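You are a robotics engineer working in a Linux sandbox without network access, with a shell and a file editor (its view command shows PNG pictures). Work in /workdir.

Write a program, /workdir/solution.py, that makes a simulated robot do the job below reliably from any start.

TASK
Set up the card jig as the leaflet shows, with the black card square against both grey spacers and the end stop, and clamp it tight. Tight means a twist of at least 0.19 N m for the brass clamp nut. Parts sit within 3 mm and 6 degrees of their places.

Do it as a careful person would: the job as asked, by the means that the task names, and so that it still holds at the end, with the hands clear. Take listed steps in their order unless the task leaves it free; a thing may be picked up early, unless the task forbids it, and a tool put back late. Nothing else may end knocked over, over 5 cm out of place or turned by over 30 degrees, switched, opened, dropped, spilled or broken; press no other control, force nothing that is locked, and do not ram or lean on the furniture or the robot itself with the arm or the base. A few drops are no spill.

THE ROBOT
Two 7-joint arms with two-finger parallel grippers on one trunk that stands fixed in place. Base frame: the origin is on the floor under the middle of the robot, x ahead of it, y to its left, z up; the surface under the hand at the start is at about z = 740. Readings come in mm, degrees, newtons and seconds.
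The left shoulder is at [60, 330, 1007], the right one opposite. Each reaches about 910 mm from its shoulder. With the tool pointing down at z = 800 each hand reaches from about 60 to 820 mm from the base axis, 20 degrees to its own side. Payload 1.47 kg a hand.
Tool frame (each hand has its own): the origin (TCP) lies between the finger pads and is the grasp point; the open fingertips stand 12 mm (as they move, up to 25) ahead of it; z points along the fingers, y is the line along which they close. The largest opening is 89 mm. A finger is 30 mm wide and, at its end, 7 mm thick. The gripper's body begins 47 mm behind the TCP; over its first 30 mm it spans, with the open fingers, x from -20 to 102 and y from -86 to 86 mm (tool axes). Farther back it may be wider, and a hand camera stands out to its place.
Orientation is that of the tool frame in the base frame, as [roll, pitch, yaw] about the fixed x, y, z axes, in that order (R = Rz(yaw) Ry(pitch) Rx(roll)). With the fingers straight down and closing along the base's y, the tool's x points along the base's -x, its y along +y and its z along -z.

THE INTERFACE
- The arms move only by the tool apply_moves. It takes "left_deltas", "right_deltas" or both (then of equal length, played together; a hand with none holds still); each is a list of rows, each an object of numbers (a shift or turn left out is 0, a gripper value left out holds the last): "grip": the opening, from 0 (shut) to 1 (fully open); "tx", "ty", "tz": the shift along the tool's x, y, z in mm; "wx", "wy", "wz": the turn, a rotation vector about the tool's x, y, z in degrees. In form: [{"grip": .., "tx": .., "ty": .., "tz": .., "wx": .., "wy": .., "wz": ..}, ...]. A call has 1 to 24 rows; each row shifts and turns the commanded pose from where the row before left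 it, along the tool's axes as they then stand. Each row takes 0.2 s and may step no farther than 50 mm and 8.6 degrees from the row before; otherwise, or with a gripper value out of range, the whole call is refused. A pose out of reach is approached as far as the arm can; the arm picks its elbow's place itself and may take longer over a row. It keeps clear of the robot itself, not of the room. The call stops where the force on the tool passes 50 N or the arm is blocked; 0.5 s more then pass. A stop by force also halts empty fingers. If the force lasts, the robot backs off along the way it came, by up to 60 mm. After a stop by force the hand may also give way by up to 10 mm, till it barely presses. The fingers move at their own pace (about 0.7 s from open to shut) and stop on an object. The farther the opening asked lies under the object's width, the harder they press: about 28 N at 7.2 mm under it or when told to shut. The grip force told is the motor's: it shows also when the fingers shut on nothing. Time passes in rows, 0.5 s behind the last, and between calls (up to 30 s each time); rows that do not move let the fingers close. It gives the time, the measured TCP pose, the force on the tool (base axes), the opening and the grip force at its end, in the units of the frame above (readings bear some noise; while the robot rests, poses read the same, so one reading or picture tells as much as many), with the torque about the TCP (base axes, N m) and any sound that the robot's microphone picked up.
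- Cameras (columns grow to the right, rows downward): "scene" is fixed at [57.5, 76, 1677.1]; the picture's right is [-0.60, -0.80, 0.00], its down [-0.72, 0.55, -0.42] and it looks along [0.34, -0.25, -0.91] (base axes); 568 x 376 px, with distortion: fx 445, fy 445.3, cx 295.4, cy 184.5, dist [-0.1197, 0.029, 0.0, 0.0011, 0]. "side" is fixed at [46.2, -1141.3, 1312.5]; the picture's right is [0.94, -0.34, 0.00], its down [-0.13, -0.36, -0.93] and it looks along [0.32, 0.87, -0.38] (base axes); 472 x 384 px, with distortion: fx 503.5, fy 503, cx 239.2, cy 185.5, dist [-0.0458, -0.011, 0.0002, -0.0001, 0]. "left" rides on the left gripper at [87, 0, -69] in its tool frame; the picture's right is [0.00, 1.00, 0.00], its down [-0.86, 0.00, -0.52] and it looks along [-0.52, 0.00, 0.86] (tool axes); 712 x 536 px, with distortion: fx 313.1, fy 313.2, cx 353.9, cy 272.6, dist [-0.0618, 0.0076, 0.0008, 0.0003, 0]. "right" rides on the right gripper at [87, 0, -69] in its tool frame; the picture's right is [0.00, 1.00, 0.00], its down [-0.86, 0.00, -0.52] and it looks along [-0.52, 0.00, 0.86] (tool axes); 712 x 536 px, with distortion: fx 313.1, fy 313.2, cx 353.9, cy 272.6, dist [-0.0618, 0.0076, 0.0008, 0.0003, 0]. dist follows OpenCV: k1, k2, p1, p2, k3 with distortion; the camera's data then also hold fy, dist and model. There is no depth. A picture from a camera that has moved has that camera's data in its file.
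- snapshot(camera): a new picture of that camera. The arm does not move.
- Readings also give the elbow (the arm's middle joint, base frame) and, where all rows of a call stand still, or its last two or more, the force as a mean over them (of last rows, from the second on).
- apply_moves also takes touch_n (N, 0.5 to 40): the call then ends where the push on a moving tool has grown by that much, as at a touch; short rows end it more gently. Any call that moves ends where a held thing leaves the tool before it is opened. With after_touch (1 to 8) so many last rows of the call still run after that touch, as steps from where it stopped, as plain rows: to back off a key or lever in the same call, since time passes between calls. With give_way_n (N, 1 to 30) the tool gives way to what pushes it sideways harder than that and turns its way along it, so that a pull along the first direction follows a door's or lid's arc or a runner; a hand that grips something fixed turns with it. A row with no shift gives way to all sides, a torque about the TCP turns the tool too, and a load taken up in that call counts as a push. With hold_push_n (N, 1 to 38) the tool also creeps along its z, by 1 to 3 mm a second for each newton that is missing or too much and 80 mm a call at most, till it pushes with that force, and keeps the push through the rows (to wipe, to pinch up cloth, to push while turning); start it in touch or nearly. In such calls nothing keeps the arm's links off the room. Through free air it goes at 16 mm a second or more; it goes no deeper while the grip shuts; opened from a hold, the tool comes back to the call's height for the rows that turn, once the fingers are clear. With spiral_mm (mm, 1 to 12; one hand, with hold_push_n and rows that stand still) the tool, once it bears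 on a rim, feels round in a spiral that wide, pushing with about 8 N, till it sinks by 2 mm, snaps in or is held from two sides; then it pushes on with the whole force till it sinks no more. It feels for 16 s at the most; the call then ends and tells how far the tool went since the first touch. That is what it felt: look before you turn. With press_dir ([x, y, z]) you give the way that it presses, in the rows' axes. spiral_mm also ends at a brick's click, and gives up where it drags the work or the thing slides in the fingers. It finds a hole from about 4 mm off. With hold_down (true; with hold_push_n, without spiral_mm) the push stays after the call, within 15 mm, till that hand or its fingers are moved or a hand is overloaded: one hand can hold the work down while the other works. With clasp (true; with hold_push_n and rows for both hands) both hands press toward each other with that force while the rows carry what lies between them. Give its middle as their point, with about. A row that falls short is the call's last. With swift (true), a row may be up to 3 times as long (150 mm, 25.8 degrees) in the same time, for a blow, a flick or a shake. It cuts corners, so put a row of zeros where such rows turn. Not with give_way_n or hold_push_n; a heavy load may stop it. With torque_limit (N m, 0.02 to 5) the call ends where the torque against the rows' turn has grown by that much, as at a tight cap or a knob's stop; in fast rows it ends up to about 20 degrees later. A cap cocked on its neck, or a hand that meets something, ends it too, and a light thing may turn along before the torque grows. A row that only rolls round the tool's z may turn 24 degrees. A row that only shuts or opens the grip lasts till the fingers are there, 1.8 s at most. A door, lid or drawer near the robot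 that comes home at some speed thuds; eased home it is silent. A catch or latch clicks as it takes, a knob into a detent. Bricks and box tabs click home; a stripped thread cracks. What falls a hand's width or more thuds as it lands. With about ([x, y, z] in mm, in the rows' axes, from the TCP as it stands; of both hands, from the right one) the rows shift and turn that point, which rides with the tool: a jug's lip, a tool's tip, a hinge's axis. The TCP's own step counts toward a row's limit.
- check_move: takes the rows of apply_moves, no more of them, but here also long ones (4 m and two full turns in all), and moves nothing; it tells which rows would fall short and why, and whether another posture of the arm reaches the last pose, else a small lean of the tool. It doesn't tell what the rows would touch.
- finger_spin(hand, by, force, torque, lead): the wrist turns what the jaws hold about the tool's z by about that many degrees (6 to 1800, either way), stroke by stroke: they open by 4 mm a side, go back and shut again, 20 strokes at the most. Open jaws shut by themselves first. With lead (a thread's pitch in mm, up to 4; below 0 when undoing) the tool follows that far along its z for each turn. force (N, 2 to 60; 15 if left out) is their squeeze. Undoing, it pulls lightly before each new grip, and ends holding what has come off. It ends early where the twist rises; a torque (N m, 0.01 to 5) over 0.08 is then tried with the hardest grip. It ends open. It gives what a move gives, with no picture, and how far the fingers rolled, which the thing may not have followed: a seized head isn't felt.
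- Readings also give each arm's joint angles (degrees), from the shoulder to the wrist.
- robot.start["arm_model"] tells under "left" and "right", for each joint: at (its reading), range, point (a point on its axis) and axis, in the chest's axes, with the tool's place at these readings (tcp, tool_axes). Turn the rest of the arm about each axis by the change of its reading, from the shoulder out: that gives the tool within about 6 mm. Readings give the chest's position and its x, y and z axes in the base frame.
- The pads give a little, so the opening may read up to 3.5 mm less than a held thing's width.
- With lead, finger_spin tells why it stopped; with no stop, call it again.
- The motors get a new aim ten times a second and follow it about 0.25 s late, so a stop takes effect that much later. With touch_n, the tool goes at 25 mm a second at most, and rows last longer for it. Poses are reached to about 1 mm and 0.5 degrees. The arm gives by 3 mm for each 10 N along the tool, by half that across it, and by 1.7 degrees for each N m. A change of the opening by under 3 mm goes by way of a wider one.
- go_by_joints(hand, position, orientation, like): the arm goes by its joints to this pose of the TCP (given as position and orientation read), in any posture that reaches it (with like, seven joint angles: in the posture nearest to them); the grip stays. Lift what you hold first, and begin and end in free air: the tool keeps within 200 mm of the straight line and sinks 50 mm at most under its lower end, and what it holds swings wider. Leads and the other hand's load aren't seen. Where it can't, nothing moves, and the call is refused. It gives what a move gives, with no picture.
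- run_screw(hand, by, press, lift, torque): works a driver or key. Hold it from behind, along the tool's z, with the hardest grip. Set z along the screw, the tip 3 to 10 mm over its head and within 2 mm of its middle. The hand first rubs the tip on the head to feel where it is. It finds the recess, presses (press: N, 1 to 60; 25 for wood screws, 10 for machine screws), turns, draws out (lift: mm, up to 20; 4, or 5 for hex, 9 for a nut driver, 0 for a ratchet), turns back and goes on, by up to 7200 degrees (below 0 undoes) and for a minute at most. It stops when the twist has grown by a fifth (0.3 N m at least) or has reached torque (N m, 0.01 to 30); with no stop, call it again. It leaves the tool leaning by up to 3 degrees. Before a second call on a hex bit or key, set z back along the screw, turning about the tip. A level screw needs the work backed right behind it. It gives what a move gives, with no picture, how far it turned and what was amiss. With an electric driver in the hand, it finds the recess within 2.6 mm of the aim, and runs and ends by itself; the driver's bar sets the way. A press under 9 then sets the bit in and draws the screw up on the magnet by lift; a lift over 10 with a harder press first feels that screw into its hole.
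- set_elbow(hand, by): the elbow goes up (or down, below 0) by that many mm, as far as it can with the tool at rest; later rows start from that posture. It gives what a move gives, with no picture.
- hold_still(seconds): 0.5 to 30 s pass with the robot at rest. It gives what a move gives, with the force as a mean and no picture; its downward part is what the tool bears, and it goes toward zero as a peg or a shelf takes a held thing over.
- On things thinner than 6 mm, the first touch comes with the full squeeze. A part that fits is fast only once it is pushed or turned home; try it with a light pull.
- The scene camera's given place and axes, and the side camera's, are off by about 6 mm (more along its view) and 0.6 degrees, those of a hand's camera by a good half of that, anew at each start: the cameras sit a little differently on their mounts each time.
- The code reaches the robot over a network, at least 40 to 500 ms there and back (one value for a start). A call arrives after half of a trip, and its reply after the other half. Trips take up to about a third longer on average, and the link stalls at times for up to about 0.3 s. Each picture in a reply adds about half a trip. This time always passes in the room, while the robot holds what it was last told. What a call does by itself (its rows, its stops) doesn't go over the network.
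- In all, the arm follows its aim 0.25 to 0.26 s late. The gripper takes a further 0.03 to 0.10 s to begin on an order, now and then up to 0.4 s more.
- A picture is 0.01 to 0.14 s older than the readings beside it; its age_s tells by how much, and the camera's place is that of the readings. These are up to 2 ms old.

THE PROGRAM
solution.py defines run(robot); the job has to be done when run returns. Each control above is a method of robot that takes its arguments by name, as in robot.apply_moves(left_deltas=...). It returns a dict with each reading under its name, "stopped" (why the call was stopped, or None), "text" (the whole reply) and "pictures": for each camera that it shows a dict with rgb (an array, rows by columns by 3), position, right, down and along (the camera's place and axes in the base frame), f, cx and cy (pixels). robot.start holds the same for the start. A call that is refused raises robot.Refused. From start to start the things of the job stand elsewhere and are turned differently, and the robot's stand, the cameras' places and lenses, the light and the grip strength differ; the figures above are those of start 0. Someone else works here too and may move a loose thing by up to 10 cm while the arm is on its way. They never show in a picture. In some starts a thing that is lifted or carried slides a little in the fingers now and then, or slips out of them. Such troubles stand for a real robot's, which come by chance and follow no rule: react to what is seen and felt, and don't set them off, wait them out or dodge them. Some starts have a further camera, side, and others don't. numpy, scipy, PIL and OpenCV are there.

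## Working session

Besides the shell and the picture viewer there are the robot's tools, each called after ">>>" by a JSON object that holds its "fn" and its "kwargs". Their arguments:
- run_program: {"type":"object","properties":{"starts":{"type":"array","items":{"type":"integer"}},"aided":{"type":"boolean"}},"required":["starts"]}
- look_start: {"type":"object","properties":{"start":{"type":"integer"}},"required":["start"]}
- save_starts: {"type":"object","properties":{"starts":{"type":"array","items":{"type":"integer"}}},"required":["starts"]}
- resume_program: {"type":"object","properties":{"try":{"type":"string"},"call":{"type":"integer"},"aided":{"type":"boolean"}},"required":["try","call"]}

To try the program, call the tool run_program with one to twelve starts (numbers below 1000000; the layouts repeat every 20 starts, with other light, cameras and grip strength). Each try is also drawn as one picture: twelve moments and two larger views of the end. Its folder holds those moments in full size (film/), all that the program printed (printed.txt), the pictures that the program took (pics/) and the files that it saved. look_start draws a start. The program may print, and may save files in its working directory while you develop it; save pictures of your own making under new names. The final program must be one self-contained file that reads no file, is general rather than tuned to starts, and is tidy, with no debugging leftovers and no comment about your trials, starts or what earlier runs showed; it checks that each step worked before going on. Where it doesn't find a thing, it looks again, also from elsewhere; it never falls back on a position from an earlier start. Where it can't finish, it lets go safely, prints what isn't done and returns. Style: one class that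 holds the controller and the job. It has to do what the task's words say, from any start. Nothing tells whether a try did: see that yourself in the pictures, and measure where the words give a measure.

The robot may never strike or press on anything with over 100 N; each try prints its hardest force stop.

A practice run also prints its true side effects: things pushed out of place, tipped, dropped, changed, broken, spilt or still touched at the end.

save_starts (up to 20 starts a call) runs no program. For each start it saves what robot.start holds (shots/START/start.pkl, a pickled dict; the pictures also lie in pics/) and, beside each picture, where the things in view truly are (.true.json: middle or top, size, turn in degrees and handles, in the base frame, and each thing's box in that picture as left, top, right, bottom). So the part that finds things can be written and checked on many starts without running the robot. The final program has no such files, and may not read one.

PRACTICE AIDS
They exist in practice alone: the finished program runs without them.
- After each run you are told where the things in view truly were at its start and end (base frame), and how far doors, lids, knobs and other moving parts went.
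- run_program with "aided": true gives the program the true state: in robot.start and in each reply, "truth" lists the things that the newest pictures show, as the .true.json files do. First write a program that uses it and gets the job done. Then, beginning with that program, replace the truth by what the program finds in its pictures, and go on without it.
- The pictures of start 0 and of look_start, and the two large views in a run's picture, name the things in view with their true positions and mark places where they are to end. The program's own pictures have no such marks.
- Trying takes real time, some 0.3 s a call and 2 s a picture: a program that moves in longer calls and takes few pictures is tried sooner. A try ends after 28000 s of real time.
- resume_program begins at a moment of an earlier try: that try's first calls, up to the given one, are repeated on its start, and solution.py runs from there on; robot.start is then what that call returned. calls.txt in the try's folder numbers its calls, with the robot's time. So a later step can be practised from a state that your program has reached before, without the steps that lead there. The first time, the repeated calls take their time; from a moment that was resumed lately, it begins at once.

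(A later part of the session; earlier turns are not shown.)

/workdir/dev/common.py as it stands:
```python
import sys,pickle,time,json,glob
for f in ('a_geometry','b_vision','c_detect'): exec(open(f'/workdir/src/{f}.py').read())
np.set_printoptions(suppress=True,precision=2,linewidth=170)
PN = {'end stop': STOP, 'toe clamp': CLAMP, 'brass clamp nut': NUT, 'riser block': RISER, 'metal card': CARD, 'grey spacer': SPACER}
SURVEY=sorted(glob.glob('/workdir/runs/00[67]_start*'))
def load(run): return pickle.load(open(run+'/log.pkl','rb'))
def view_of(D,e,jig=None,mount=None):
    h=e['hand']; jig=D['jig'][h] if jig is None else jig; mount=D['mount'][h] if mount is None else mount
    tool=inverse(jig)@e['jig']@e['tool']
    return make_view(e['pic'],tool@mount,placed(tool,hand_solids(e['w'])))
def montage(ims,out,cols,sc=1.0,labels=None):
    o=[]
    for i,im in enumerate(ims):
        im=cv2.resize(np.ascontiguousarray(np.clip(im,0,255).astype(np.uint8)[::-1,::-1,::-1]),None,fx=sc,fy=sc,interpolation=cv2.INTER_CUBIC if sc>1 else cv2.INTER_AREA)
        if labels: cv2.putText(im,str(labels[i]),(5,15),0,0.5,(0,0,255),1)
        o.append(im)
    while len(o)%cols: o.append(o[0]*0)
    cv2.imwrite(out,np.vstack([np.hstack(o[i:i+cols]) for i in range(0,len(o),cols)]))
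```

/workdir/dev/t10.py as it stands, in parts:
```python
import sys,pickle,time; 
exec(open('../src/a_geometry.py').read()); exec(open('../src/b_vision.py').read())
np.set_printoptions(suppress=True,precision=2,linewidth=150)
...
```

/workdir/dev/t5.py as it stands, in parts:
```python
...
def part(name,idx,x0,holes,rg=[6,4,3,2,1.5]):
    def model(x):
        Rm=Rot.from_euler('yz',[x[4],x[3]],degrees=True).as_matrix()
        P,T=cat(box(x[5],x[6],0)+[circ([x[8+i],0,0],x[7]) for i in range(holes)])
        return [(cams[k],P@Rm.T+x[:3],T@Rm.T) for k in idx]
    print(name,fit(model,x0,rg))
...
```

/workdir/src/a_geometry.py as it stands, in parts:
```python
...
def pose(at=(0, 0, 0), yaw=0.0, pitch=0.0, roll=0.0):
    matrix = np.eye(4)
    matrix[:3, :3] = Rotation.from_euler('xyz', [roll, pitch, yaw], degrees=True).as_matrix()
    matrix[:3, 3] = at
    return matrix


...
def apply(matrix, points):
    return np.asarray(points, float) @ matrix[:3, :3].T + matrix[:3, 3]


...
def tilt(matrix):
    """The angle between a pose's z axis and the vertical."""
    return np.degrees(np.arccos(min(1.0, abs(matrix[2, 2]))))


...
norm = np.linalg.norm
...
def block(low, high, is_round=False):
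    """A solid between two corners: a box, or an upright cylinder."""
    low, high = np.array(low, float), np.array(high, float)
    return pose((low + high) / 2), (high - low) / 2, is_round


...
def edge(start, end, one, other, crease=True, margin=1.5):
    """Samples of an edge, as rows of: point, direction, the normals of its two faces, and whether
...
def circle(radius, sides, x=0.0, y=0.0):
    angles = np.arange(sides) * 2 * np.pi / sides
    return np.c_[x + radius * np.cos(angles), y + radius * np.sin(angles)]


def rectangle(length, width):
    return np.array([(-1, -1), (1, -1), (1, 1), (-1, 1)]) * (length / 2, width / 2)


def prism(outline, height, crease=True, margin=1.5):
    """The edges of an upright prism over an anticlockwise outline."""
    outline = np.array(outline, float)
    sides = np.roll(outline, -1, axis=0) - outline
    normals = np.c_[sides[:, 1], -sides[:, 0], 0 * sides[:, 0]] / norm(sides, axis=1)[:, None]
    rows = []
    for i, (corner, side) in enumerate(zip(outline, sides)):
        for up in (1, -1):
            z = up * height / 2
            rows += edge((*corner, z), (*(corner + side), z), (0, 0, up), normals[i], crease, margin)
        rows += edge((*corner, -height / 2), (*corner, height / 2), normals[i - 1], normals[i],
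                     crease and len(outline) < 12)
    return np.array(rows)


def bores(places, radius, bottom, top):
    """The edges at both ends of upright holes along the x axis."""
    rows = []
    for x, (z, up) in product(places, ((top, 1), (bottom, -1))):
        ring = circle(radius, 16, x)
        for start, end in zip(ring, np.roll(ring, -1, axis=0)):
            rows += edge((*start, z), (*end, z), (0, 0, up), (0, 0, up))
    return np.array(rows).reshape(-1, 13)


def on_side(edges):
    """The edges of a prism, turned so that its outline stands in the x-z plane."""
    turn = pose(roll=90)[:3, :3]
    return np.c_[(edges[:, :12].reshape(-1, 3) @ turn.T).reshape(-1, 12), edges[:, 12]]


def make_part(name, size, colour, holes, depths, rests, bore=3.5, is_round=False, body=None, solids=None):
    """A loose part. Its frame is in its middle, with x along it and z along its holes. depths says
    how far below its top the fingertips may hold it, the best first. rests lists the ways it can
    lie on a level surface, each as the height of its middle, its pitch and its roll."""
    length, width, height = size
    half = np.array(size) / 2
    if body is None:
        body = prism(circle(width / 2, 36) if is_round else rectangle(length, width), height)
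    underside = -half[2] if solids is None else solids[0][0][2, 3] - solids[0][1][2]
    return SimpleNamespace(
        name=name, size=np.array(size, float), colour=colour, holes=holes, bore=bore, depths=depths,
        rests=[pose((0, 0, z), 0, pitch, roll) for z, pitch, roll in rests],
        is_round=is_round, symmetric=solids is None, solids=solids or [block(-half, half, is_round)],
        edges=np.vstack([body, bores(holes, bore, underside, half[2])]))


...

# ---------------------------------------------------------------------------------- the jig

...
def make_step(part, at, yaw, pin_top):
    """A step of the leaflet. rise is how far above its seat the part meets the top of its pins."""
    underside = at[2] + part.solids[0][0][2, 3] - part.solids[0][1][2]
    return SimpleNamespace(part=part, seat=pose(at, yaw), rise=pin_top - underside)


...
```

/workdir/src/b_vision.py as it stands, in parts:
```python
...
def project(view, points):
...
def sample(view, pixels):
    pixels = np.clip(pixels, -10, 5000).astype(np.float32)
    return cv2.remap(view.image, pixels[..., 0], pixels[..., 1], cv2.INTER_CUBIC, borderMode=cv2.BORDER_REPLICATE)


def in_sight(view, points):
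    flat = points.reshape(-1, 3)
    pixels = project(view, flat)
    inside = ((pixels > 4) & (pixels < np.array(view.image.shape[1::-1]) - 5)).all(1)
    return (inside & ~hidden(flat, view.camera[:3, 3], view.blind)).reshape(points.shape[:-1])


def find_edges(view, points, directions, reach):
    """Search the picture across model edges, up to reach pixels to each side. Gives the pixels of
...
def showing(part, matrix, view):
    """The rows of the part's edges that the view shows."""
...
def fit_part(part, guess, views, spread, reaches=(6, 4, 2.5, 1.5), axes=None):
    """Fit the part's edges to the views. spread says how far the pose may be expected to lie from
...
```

```bash
cd /workdir; python - <<'EOF'
s=open('src/a_geometry.py').read()
a=s.index("def prism("); b=s.index("def bores(")
s=s[:a]+'''def prism(outline, bottom, top, crease=True, margin=1.5):
    """The edges of an upright prism over an anticlockwise outline."""
    outline = np.array(outline, float)
    sides = np.roll(outline, -1, axis=0) - outline
    normals = np.c_[sides[:, 1], -sides[:, 0], 0 * sides[:, 0]] / norm(sides, axis=1)[:, None]
    rows = []
    for i, (corner, side) in enumerate(zip(outline, sides)):
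        for z, up in ((top, 1), (bottom, -1)):
            rows += edge((*corner, z), (*(corner + side), z), (0, 0, up), normals[i], crease, margin)
        rows += edge((*corner, bottom), (*corner, top), normals[i - 1], normals[i], crease and len(outline) < 12)
    return np.array(rows)


'''+s[b:]
a=s.index("def make_part("); b=s.index("# ---------------------------------------------------------------------------------- the jig")
s=s[:a]+'''def make_part(name, size, colour, body, holes, bore, depths, rests, is_round=False, solids=None):
    """A loose part. Its frame is in its middle, with x along it and z along its holes. body holds
    its edges as they show in a picture. depths says how far below its top the fingertips may hold
    it, the best first. rests lists the ways it can lie on a level surface, the right way up first,
    each as the height of its middle, its pitch and its roll."""
    half = np.array(size, float) / 2
    frame, extent, _ = solids[0] if solids else block(-half, half)
    underside = frame[2, 3] - extent[2]
    return SimpleNamespace(
        name=name, size=2 * half, colour=colour, holes=holes, depths=depths, underside=underside,
        rests=[pose((0, 0, z), 0, pitch, roll) for z, pitch, roll in rests], is_round=is_round,
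        symmetric=solids is None, solids=solids or [block(-half, half, is_round)],
        edges=np.vstack([body, bores(holes, bore, underside, half[2])]))


RISER = make_part('riser block', (72, 48, 12), 'blue', prism(rectangle(71.8, 47.8), -5.4, 6),
                  holes=(-20, 20), bore=3.45, depths=(8, 6), rests=[(6, 0, 0), (24, 0, 90)])
SPACER = make_part('grey spacer', (29, 29, 16), 'grey', prism(circle(14.55, 36), -6.8, 8),
                   holes=(0,), bore=3.9, depths=(10, 7), rests=[(8, 0, 0), (14.5, 0, 90)], is_round=True)
STOP = make_part('end stop', (48, 18, 20), 'white', prism(rectangle(47.8, 17.8), -9.5, 10),
                 holes=(-14, 14), bore=3.45, depths=(10, 6.5), rests=[(10, 0, 0), (9, 0, 90), (24, 90, 0)])
CARD = make_part('black card', (85.8, 54, 0.8), 'black', prism(rectangle(85.6, 53.9), -0.4, 0.4, False, 4),
                 holes=(), bore=0, depths=(3.5,), rests=[(0.4, 0, 0)])
CLAMP = make_part('toe clamp', (68.6, 22, 21), 'yellow',
                  on_side(prism([(-34.3, 2.5), (26.3, 2.5), (26.3, -10.5), (34.3, -10.5), (34.3, 10.5),
                                 (-34.3, 10.5)], -10.9, 10.9)),
                  holes=(-3.4, 20.6), bore=3.45, depths=(10, 8, 6),
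                  rests=[(5, -12, 0), (11, 0, 90), (11, 0, -90), (10.5, 0, 180)],
                  solids=[block((-34.3, -11, 2.5), (34.3, 11, 10.5)), block((26.3, -11, -10.5), (34.3, 11, 10.5))])
NUT = make_part('brass nut', (24, 24, 14), 'brass', prism(circle(12.1, 36), -1.3, 7),
                holes=(0,), bore=3.2, depths=(9, 7), rests=[(7, 0, 0), (12, 0, 90)], is_round=True)


'''+s[b:]
s=s.replace('''    underside = at[2] + part.solids[0][0][2, 3] - part.solids[0][1][2]
    return SimpleNamespace(part=part, seat=pose(at, yaw), rise=pin_top - underside)''','''    return SimpleNamespace(part=part, seat=pose(at, yaw), rise=pin_top - at[2] - part.underside)''')
open('src/a_geometry.py','w').write(s)
EOF
cat > dev/t19.py <<'EOF'
exec(open('/workdir/dev/common.py').read())
R=sum((pickle.load(open(f'/workdir/dev/rows{k}.pkl','rb')) for k in (0,1)),[])
PP={p.name:p for p in PN.values()}
vis={(r['run'],r['i'],r['part'],r['k']):r['vis'] for r in R if 'vis' in r}
F=[r for r in R if 'sup' in r and r['col']>0.35 and r['sup']>0.3 and r['dist']<380]
for r in SURVEY:
    D=load(r)
    for i,e in enumerate(D['log']):
        v=view_of(D,e)
        for f in F:
            if (f['run'],f['i'])!=(r[-2:],i): continue
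            p=PP[f['part']]; m=f['m']
            if p.is_round: m,_=fit_part(p,m,[v],(3,3,3,2,2,6),(2.5,1.5))
            E=showing(p,m,v); P=apply(m,E[:,:3]); f['n']=len(E)
            if len(E)<15: f['A']=f['B']=f['C']=f['V']=0; continue
            px,n,c=find_edges(v,P,E[:,3:6]@m[:3,:3].T,1.5); q=project(v,P)
            hit=(np.abs(((q-px)*n).sum(1))<0.9)*np.clip(c/float(sys.argv[1]),0,1)**2
            f['A']=hit.mean()
            o=n*np.sign(((q-project(v,m[:3,3]))*n).sum(1))[:,None]; a=np.arctan2(o[:,1],o[:,0])
            g=[(np.cos(a-b)>0.6) for b in np.arange(8)*np.pi/4]
            f['B']=min([hit[k].mean() for k in g if k.sum()>=3])
            f['V']=in_sight(v,apply(m,p.edges[:,:3])).mean()
            if p.holes and tilt(m)<35:
                z=p.size[2]/2*np.sign(m[2,2])
                if p is CLAMP and z<0: z=2.5
                f['C']=min(1-sample(v,project(v,apply(m,[(x,0,z)]))[None]).mean()/np.median(sample(v,project(v,apply(m,np.c_[circle(6.5,8,x),np.full(8,z)]))[None]).mean(-1)) for x in p.holes)
            else: f['C']=1
pickle.dump(F,open('/workdir/dev/F.pkl','wb'))
for p in PP:
    ok=lambda f:f['d']<9 and f['ang']<20 and f['ax']<10
    G={}
    for f in F:
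        k=(f['run'],f['i'],p,f['k'])
        if f['part']==p and ok(f) and vis[k]>0.97 and f['A']>G.get(k,{'A':0})['A']: G[k]=f
    print(p,len(G),*[f"\n    {n} {np.percentile([f[n] for f in G.values()],[0,3,10,50,100])}" for n in 'ABC'])
    for name,sel in(('upright',lambda f:tilt(f['m'])<35),('lying',lambda f:tilt(f['m'])>=35)):
        bad=sorted([f for f in F if f['part']==p and f['d']>20 and sel(f) and f['V']>0.9],key=lambda f:-f['A']-f['B'])
        for f in bad[:4]: print('     false',name,f['run'],f['i'],np.array([f['A'],f['B'],f['C'],f['col'],f['d'],f['dist']]),f['m'][:3,3])
EOF
time python dev/t19.py 20
```

```text
end stop 82 
    A [0.75 0.78 0.82 0.91 1.  ] 
    B [0.55 0.6  0.66 0.81 1.  ] 
    C [0.54 0.57 0.63 0.77 0.88]
     false upright 24 16 [  0.58   0.4   -0.05   0.38 281.22 202.18] [ 56.19 146.48  11.83]
     false upright 31 6 [  0.6    0.16  -0.02   0.66 118.33 212.15] [-60.72 -26.66   8.17]
     false upright 37 11 [  0.39   0.3   -0.19   0.64 316.79 269.64] [ 74.71 153.2   -2.94]
     false upright 25 16 [  0.39   0.29  -0.2    0.7  305.93 204.16] [ 32.25 145.29  10.74]
     false lying 34 9 [  0.69   0.44   1.     0.91  20.11 312.84] [ -12.38 -130.62   12.27]
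     false lying 36 9 [  0.73   0.3    1.     0.84  24.36 306.43] [ -10.77 -127.08   13.15]
     false lying 24 4 [  0.87   0.     1.     1.    20.37 258.31] [ -47.83 -110.78   12.33]
     false lying 25 8 [  0.77   0.08   1.     0.97  89.88 226.77] [ 24.05 -72.69   7.5 ]
toe clamp 68 
    A [0.63 0.77 0.8  0.96 1.  ] 
    B [0.06 0.22 0.59 0.87 1.  ] 
    C [-0.02  0.56  0.58  0.68  1.  ]
     false upright 25 9 [  0.64   0.41  -0.02   1.    21.07 335.58] [ 118.57 -100.09  -14.38]
     false upright 22 7 [  0.64   0.34   0.78   0.75  20.22 166.1 ] [ 119.21 -150.12   -2.56]
     false upright 22 0 [  0.52   0.35  -0.     0.59  28.72 341.1 ] [ 124.81 -162.83  -14.42]
     false upright 25 0 [  0.59   0.25   0.02   1.    20.55 316.42] [ 118.9  -100.3   -14.83]
     false lying 22 8 [  0.66   0.28   1.     0.81  20.16 310.27] [ 134.5  -129.54   -8.42]
     false lying 36 10 [  0.55   0.06   1.     0.39  26.4  331.21] [ 108.54 -194.61  -10.27]
     false lying 25 7 [  0.6    0.     1.     0.75  21.2  174.22] [ 141.24 -133.77   -7.98]
     false lying 37 8 [  0.37   0.22   1.     0.62  24.76 222.65] [ 131.56 -142.65   -8.89]
brass nut 96 
    A [0.2  0.8  0.83 0.96 1.  ] 
    B [0.09 0.52 0.59 0.9  1.  ] 
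    C [-0.12  0.58  0.64  0.79  0.99]
     false upright 25 2 [  0.56   0.42   0.74   1.   233.06 275.96] [ 124.85 -107.28  -13.57]
     false upright 36 5 [  0.53   0.31   0.62   1.   225.35 295.4 ] [  95.11 -159.93  -12.14]
     false upright 24 4 [  0.53   0.3    0.72   1.   223.46 337.57] [ 133.99 -124.69  -12.37]
     false upright 24 11 [  0.57   0.26  -0.14   0.39 394.53 338.77] [129.01 194.7  -13.69]
     false lying 36 5 [  0.83   0.02   1.     1.   236.82 296.92] [ 103.81 -168.21   -9.17]
     false lying 25 19 [  0.72   0.11   1.     1.   221.95 325.4 ] [116.1  -92.08  -9.26]
     false lying 22 0 [  0.79   0.02   1.     1.   316.29 300.54] [ -8.7  143.72   0.51]
     false lying 36 4 [  0.75   0.05   1.     1.   201.9  375.88] [-78.16 141.66   1.12]
riser block 66 
    A [0.26 0.33 0.72 0.96 1.  ] 
    B [0.   0.11 0.23 0.9  1.  ] 
    C [-0.03 -0.02  0.6   0.74  0.94]
     false upright 20 0 [  0.57   0.04  -0.05   0.56  24.26 318.41] [-38.24 149.41  -7.96]
     false upright 37 0 [  0.56   0.03  -0.06   0.52  24.18 316.51] [-38.08 149.55  -8.72]
     false upright 37 12 [  0.55   0.04  -0.11   0.55  24.37 247.31] [-38.05 149.99  -8.51]
     false upright 36 16 [  0.42   0.15   0.1    0.5   40.5  201.34] [  4.8  141.64  -5.96]
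black card 81 
    A [0.72 0.85 0.88 0.97 1.  ] 
    B [0.05 0.56 0.64 0.91 1.  ] 
    C [1. 1. 1. 1. 1.]
     false upright 37 18 [  0.98   0.97   1.     0.5  252.56 237.02] [247.91 290.03 -18.07]
     false upright 31 18 [  0.98   0.95   1.     0.5  251.97 236.82] [247.47 289.67 -17.48]
     false upright 26 18 [  0.98   0.95   1.     1.   252.04 240.79] [247.01 290.21 -17.49]
     false upright 32 18 [  0.97   0.91   1.     0.88 251.8  258.23] [244.36 291.7  -17.8 ]
grey spacer 129 
    A [0.29 0.76 0.81 0.93 0.99] 
    B [0.07 0.51 0.57 0.83 0.96] 
    C [-0.02  0.77  0.79  0.91  1.  ]
     false upright 34 12 [  0.52   0.26   0.89   0.62 419.57 250.51] [ -11.35 -133.33   -3.55]
     false upright 25 4 [  0.43   0.3    0.76   0.69 411.75 266.02] [ -11.24 -149.91   -4.78]
     false upright 31 4 [  0.4    0.33   0.89   0.73 440.06 266.  ] [ -54.72 -156.14   -3.82]
     false upright 36 11 [  0.4    0.29   0.42   0.81  33.31 294.98] [109.57 133.34 -10.74]
     false lying 34 2 [  0.69   0.5    1.     0.92 431.49 261.37] [ -13.83 -144.69    4.91]
     false lying 34 9 [  0.64   0.33   1.     0.98 428.47 327.81] [ -12.32 -142.29    2.44]
     false lying 36 9 [  0.63   0.33   1.     0.98 344.83 329.34] [ -13.87 -153.51    2.99]
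     false lying 36 9 [  0.64   0.29   1.     0.97 331.5  319.74] [ -12.85 -139.13    4.9 ]
real	0m48.947s
user	0m48.855s
sys	0m0.251s
```

```bash
cd /workdir; ls runs/005_start1 | head; grep -n "" runs/005_start1/printed.txt | sed -n '28,80p' | cut -c1-260; python - <<'EOF'
import pickle
d=pickle.load(open('shots/0/start.pkl','rb'))
m=d['arm_model']
for h in ('right',):
    for k,v in m[h].items():
        if isinstance(v,list) and isinstance(v[0],dict):
            for j in v: print(j)
        else: print(k,v)
EOF
```

```text
calls.txt
film
film.png
log.pkl
pics
printed.txt
solution.py
28:[239] check end stop [-1.04 -0.12 -0.45 -0.09  0.21  0.98] [ 0.12 -1.04 -0.45] 0.97 | F [-0.3, -0.6, -0.4] w 22.9
29:[252] plan black card right 110.5 54.0 7 [  -0.      0.     18.84   -0.   -180.     -0.  ] -0.01 -0.0 | F [0.4, 0.4, -0.9] w 88.7
30:[257] last look black card [ 39.73 145.43   0.4   -0.     0.    -0.04] 0.74 | F [-0.6, 0.3, 1.4] w 67.4
31:[270] in hand black card [-0.59 -0.13  0.68 -0.06  0.1   0.08] 0.94 | F [-0.1, -1.0, 0.2] w 54.0
32:   call 149 apply_moves {'stopped': "stopped in row 9 (right hand): the force on the tool changed by as much as was asked; the commanded pose now lies on the row's line, as far along as the tool got", 'stopped in row 9 (right hand)': "the force on the tool 
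33:[280] down [-0.78  0.21 -1.49] | F [0.7, 0.0, 0.6] w 54.0
34:[284] check black card [-0.64 -0.52 -0.52  0.07 -0.01 -0.2 ] [-2.14 -6.02 -0.52] 0.98 | F [0.0, 0.6, -0.5] w 88.7
35:   call 160 apply_moves {'stopped': "stopped in row 2 (right hand): the force on the tool changed by as much as was asked; the commanded pose now lies on the row's line, as far along as the tool got", 'stopped in row 2 (right hand)': "the force on the tool 
36:[293] start push [ 0.62  0.18 15.58] | F [-1.1, 0.1, 0.7] w 88.9
37:[297] pushed [ 1.18 10.89 14.58] | F [0.7, 0.6, 0.5] w 88.9
38:[297] check black card [-2.59 -0.39 -0.16  0.06  0.3  -0.16] [-2.59 -0.39 -0.16] 0.54 | F [0.7, 0.6, 0.5] w 88.9
39:[300] dragged [ 6.08 10.8  14.68] | F [-0.5, -0.4, 0.2] w 88.9
40:[304] check black card [-2.16 -0.05 -0.15  0.08  0.22 -0.19] [-2.16 -0.05 -0.15] 0.5 | F [0.1, -0.1, 0.6] w 88.9
41:[309] plan toe clamp right 10.07 22.0 7 [  0.    -0.    25.46 180.    -0.    -0.  ] 89.86 90.0 | F [0.3, -0.7, 0.2] w 88.9
42:[324] last look toe clamp [  48.48 -149.87   -1.5     0.      0.    -90.05] 0.91 | F [0.8, 0.7, 0.2] w 35.8
43:[336] in hand toe clamp [-0.83  0.24  0.06 -0.05 -0.51  0.28] 0.75 | F [0.6, 0.0, -0.1] w 22.3
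44:[339] above [ 0.16 -0.33 22.73] | F [1.3, -0.3, -0.2] w 22.3
45:[344] down [-0.24 -0.03 -1.57] | F [1.0, 1.7, 4.2] w 21.7
46:[347] check toe clamp [ 0.39  0.35 -0.68  0.05  0.04 -1.03] [ 0.35 -0.39 -0.68] 0.9 | F [0.0, -1.4, -0.9] w 26.3
47:[360] plan brass nut right 1.0 23.6 7 [ -0.    -0.    22.92 178.46 -23.49  -0.  ] 2.08 60.0 | F [-0.2, 0.0, -0.6] w 88.8
48:[367] last look brass nut [ -95.94   -5.87   -5.      0.     -0.   -166.18] 0.87 | F [0.1, -0.4, -0.5] w 37.7
49:[386] in hand brass nut [ 0.52 -0.17 -0.37 -0.   -0.39  0.  ] 0.78 | F [0.1, -0.8, -0.2] w 23.9
50:[389] above [-0.14 -0.09 14.87] | F [0.2, -0.3, -0.7] w 23.9
51:   call 208 apply_moves {'stopped': "stopped in row 8 (right hand): the force on the tool changed by as much as was asked; the commanded pose now lies on the row's line, as far along as the tool got", 'stopped in row 8 (right hand)': "the force on the tool 
52:[392] down [-0.03 -0.59  6.47] | F [-0.4, 0.4, 0.0] w 23.9
53:   call 209 finger_spin {'fingers rolled': 900.0, 'strokes': 6}
54:[451] spin [ -2.67 -42.62  54.4 ] {'stopped': None, 'time_s': 450.8, 'fingers rolled': 900.0, 'strokes': 6, 'pictures': {}} | F [-0.1, 0.7, 0.0] w 37.0
55:   call 211 finger_spin {'fingers rolled': 900.0, 'strokes': 6}
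56:[511] spin [ -1.98 -41.51  52.2 ] {'stopped': None, 'time_s': 511.0, 'fingers rolled': 900.0, 'strokes': 6, 'pictures': {}} | F [-0.2, 0.3, -0.3] w 36.2
57:   call 213 finger_spin {'stopped': 'the twist at the wrist rose to the torque asked for', 'fingers rolled': 435.0, 'strokes': 5}
58:[558] spin [ -2.48 -41.91  50.3 ] {'stopped': 'the twist at the wrist rose to the torque asked for', 'time_s': 557.9, 'fingers rolled': 435.0, 'strokes': 5, 'pictures': {}} | F [-0.2, -0.2, -0.6] w 36.2
59:[560] check brass nut [ 0.32  0.95  0.24 -0.12  0.14  0.13] [0.32 0.95 0.24] 0.69 | F [0.0, -0.6, 0.3] w 36.2
at [77.37, -36.84, -45.04, 124.32, -25.29, 84.16, -138.56]
range [[-175.0, 175.0], [-116.0, 118.0], [-175.0, 175.0], [-3.0, 181.0], [-175.0, 175.0], [-95.0, 178.0], [-175.0, 175.0]]
point [[60.0, -330.0, 0.0], [60.0, -330.0, 0.0], [21.6, -501.4, 234.5], [64.3, -480.6, 256.7], [347.1, -275.3, 291.7], [347.1, -275.3, 291.7], [404.2, -225.1, 194.8]]
axis [[0.0, 0.0, 1.0], [-0.9758, 0.2186, 0.0], [-0.1311, -0.5851, 0.8003], [-0.5657, 0.7071, 0.4243], [0.7463, 0.6579, -0.1014], [-0.6613, 0.7501, -0.0008], [0.0008, -0.0003, -1.0]]
slides [False, False, False, False, False, False, False]
tcp [404.3, -225.2, 45.0]
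tool_axes [[-1.0, 0.0006, -0.0008], [0.0006, 1.0, -0.0003], [0.0008, -0.0003, -1.0]]
```

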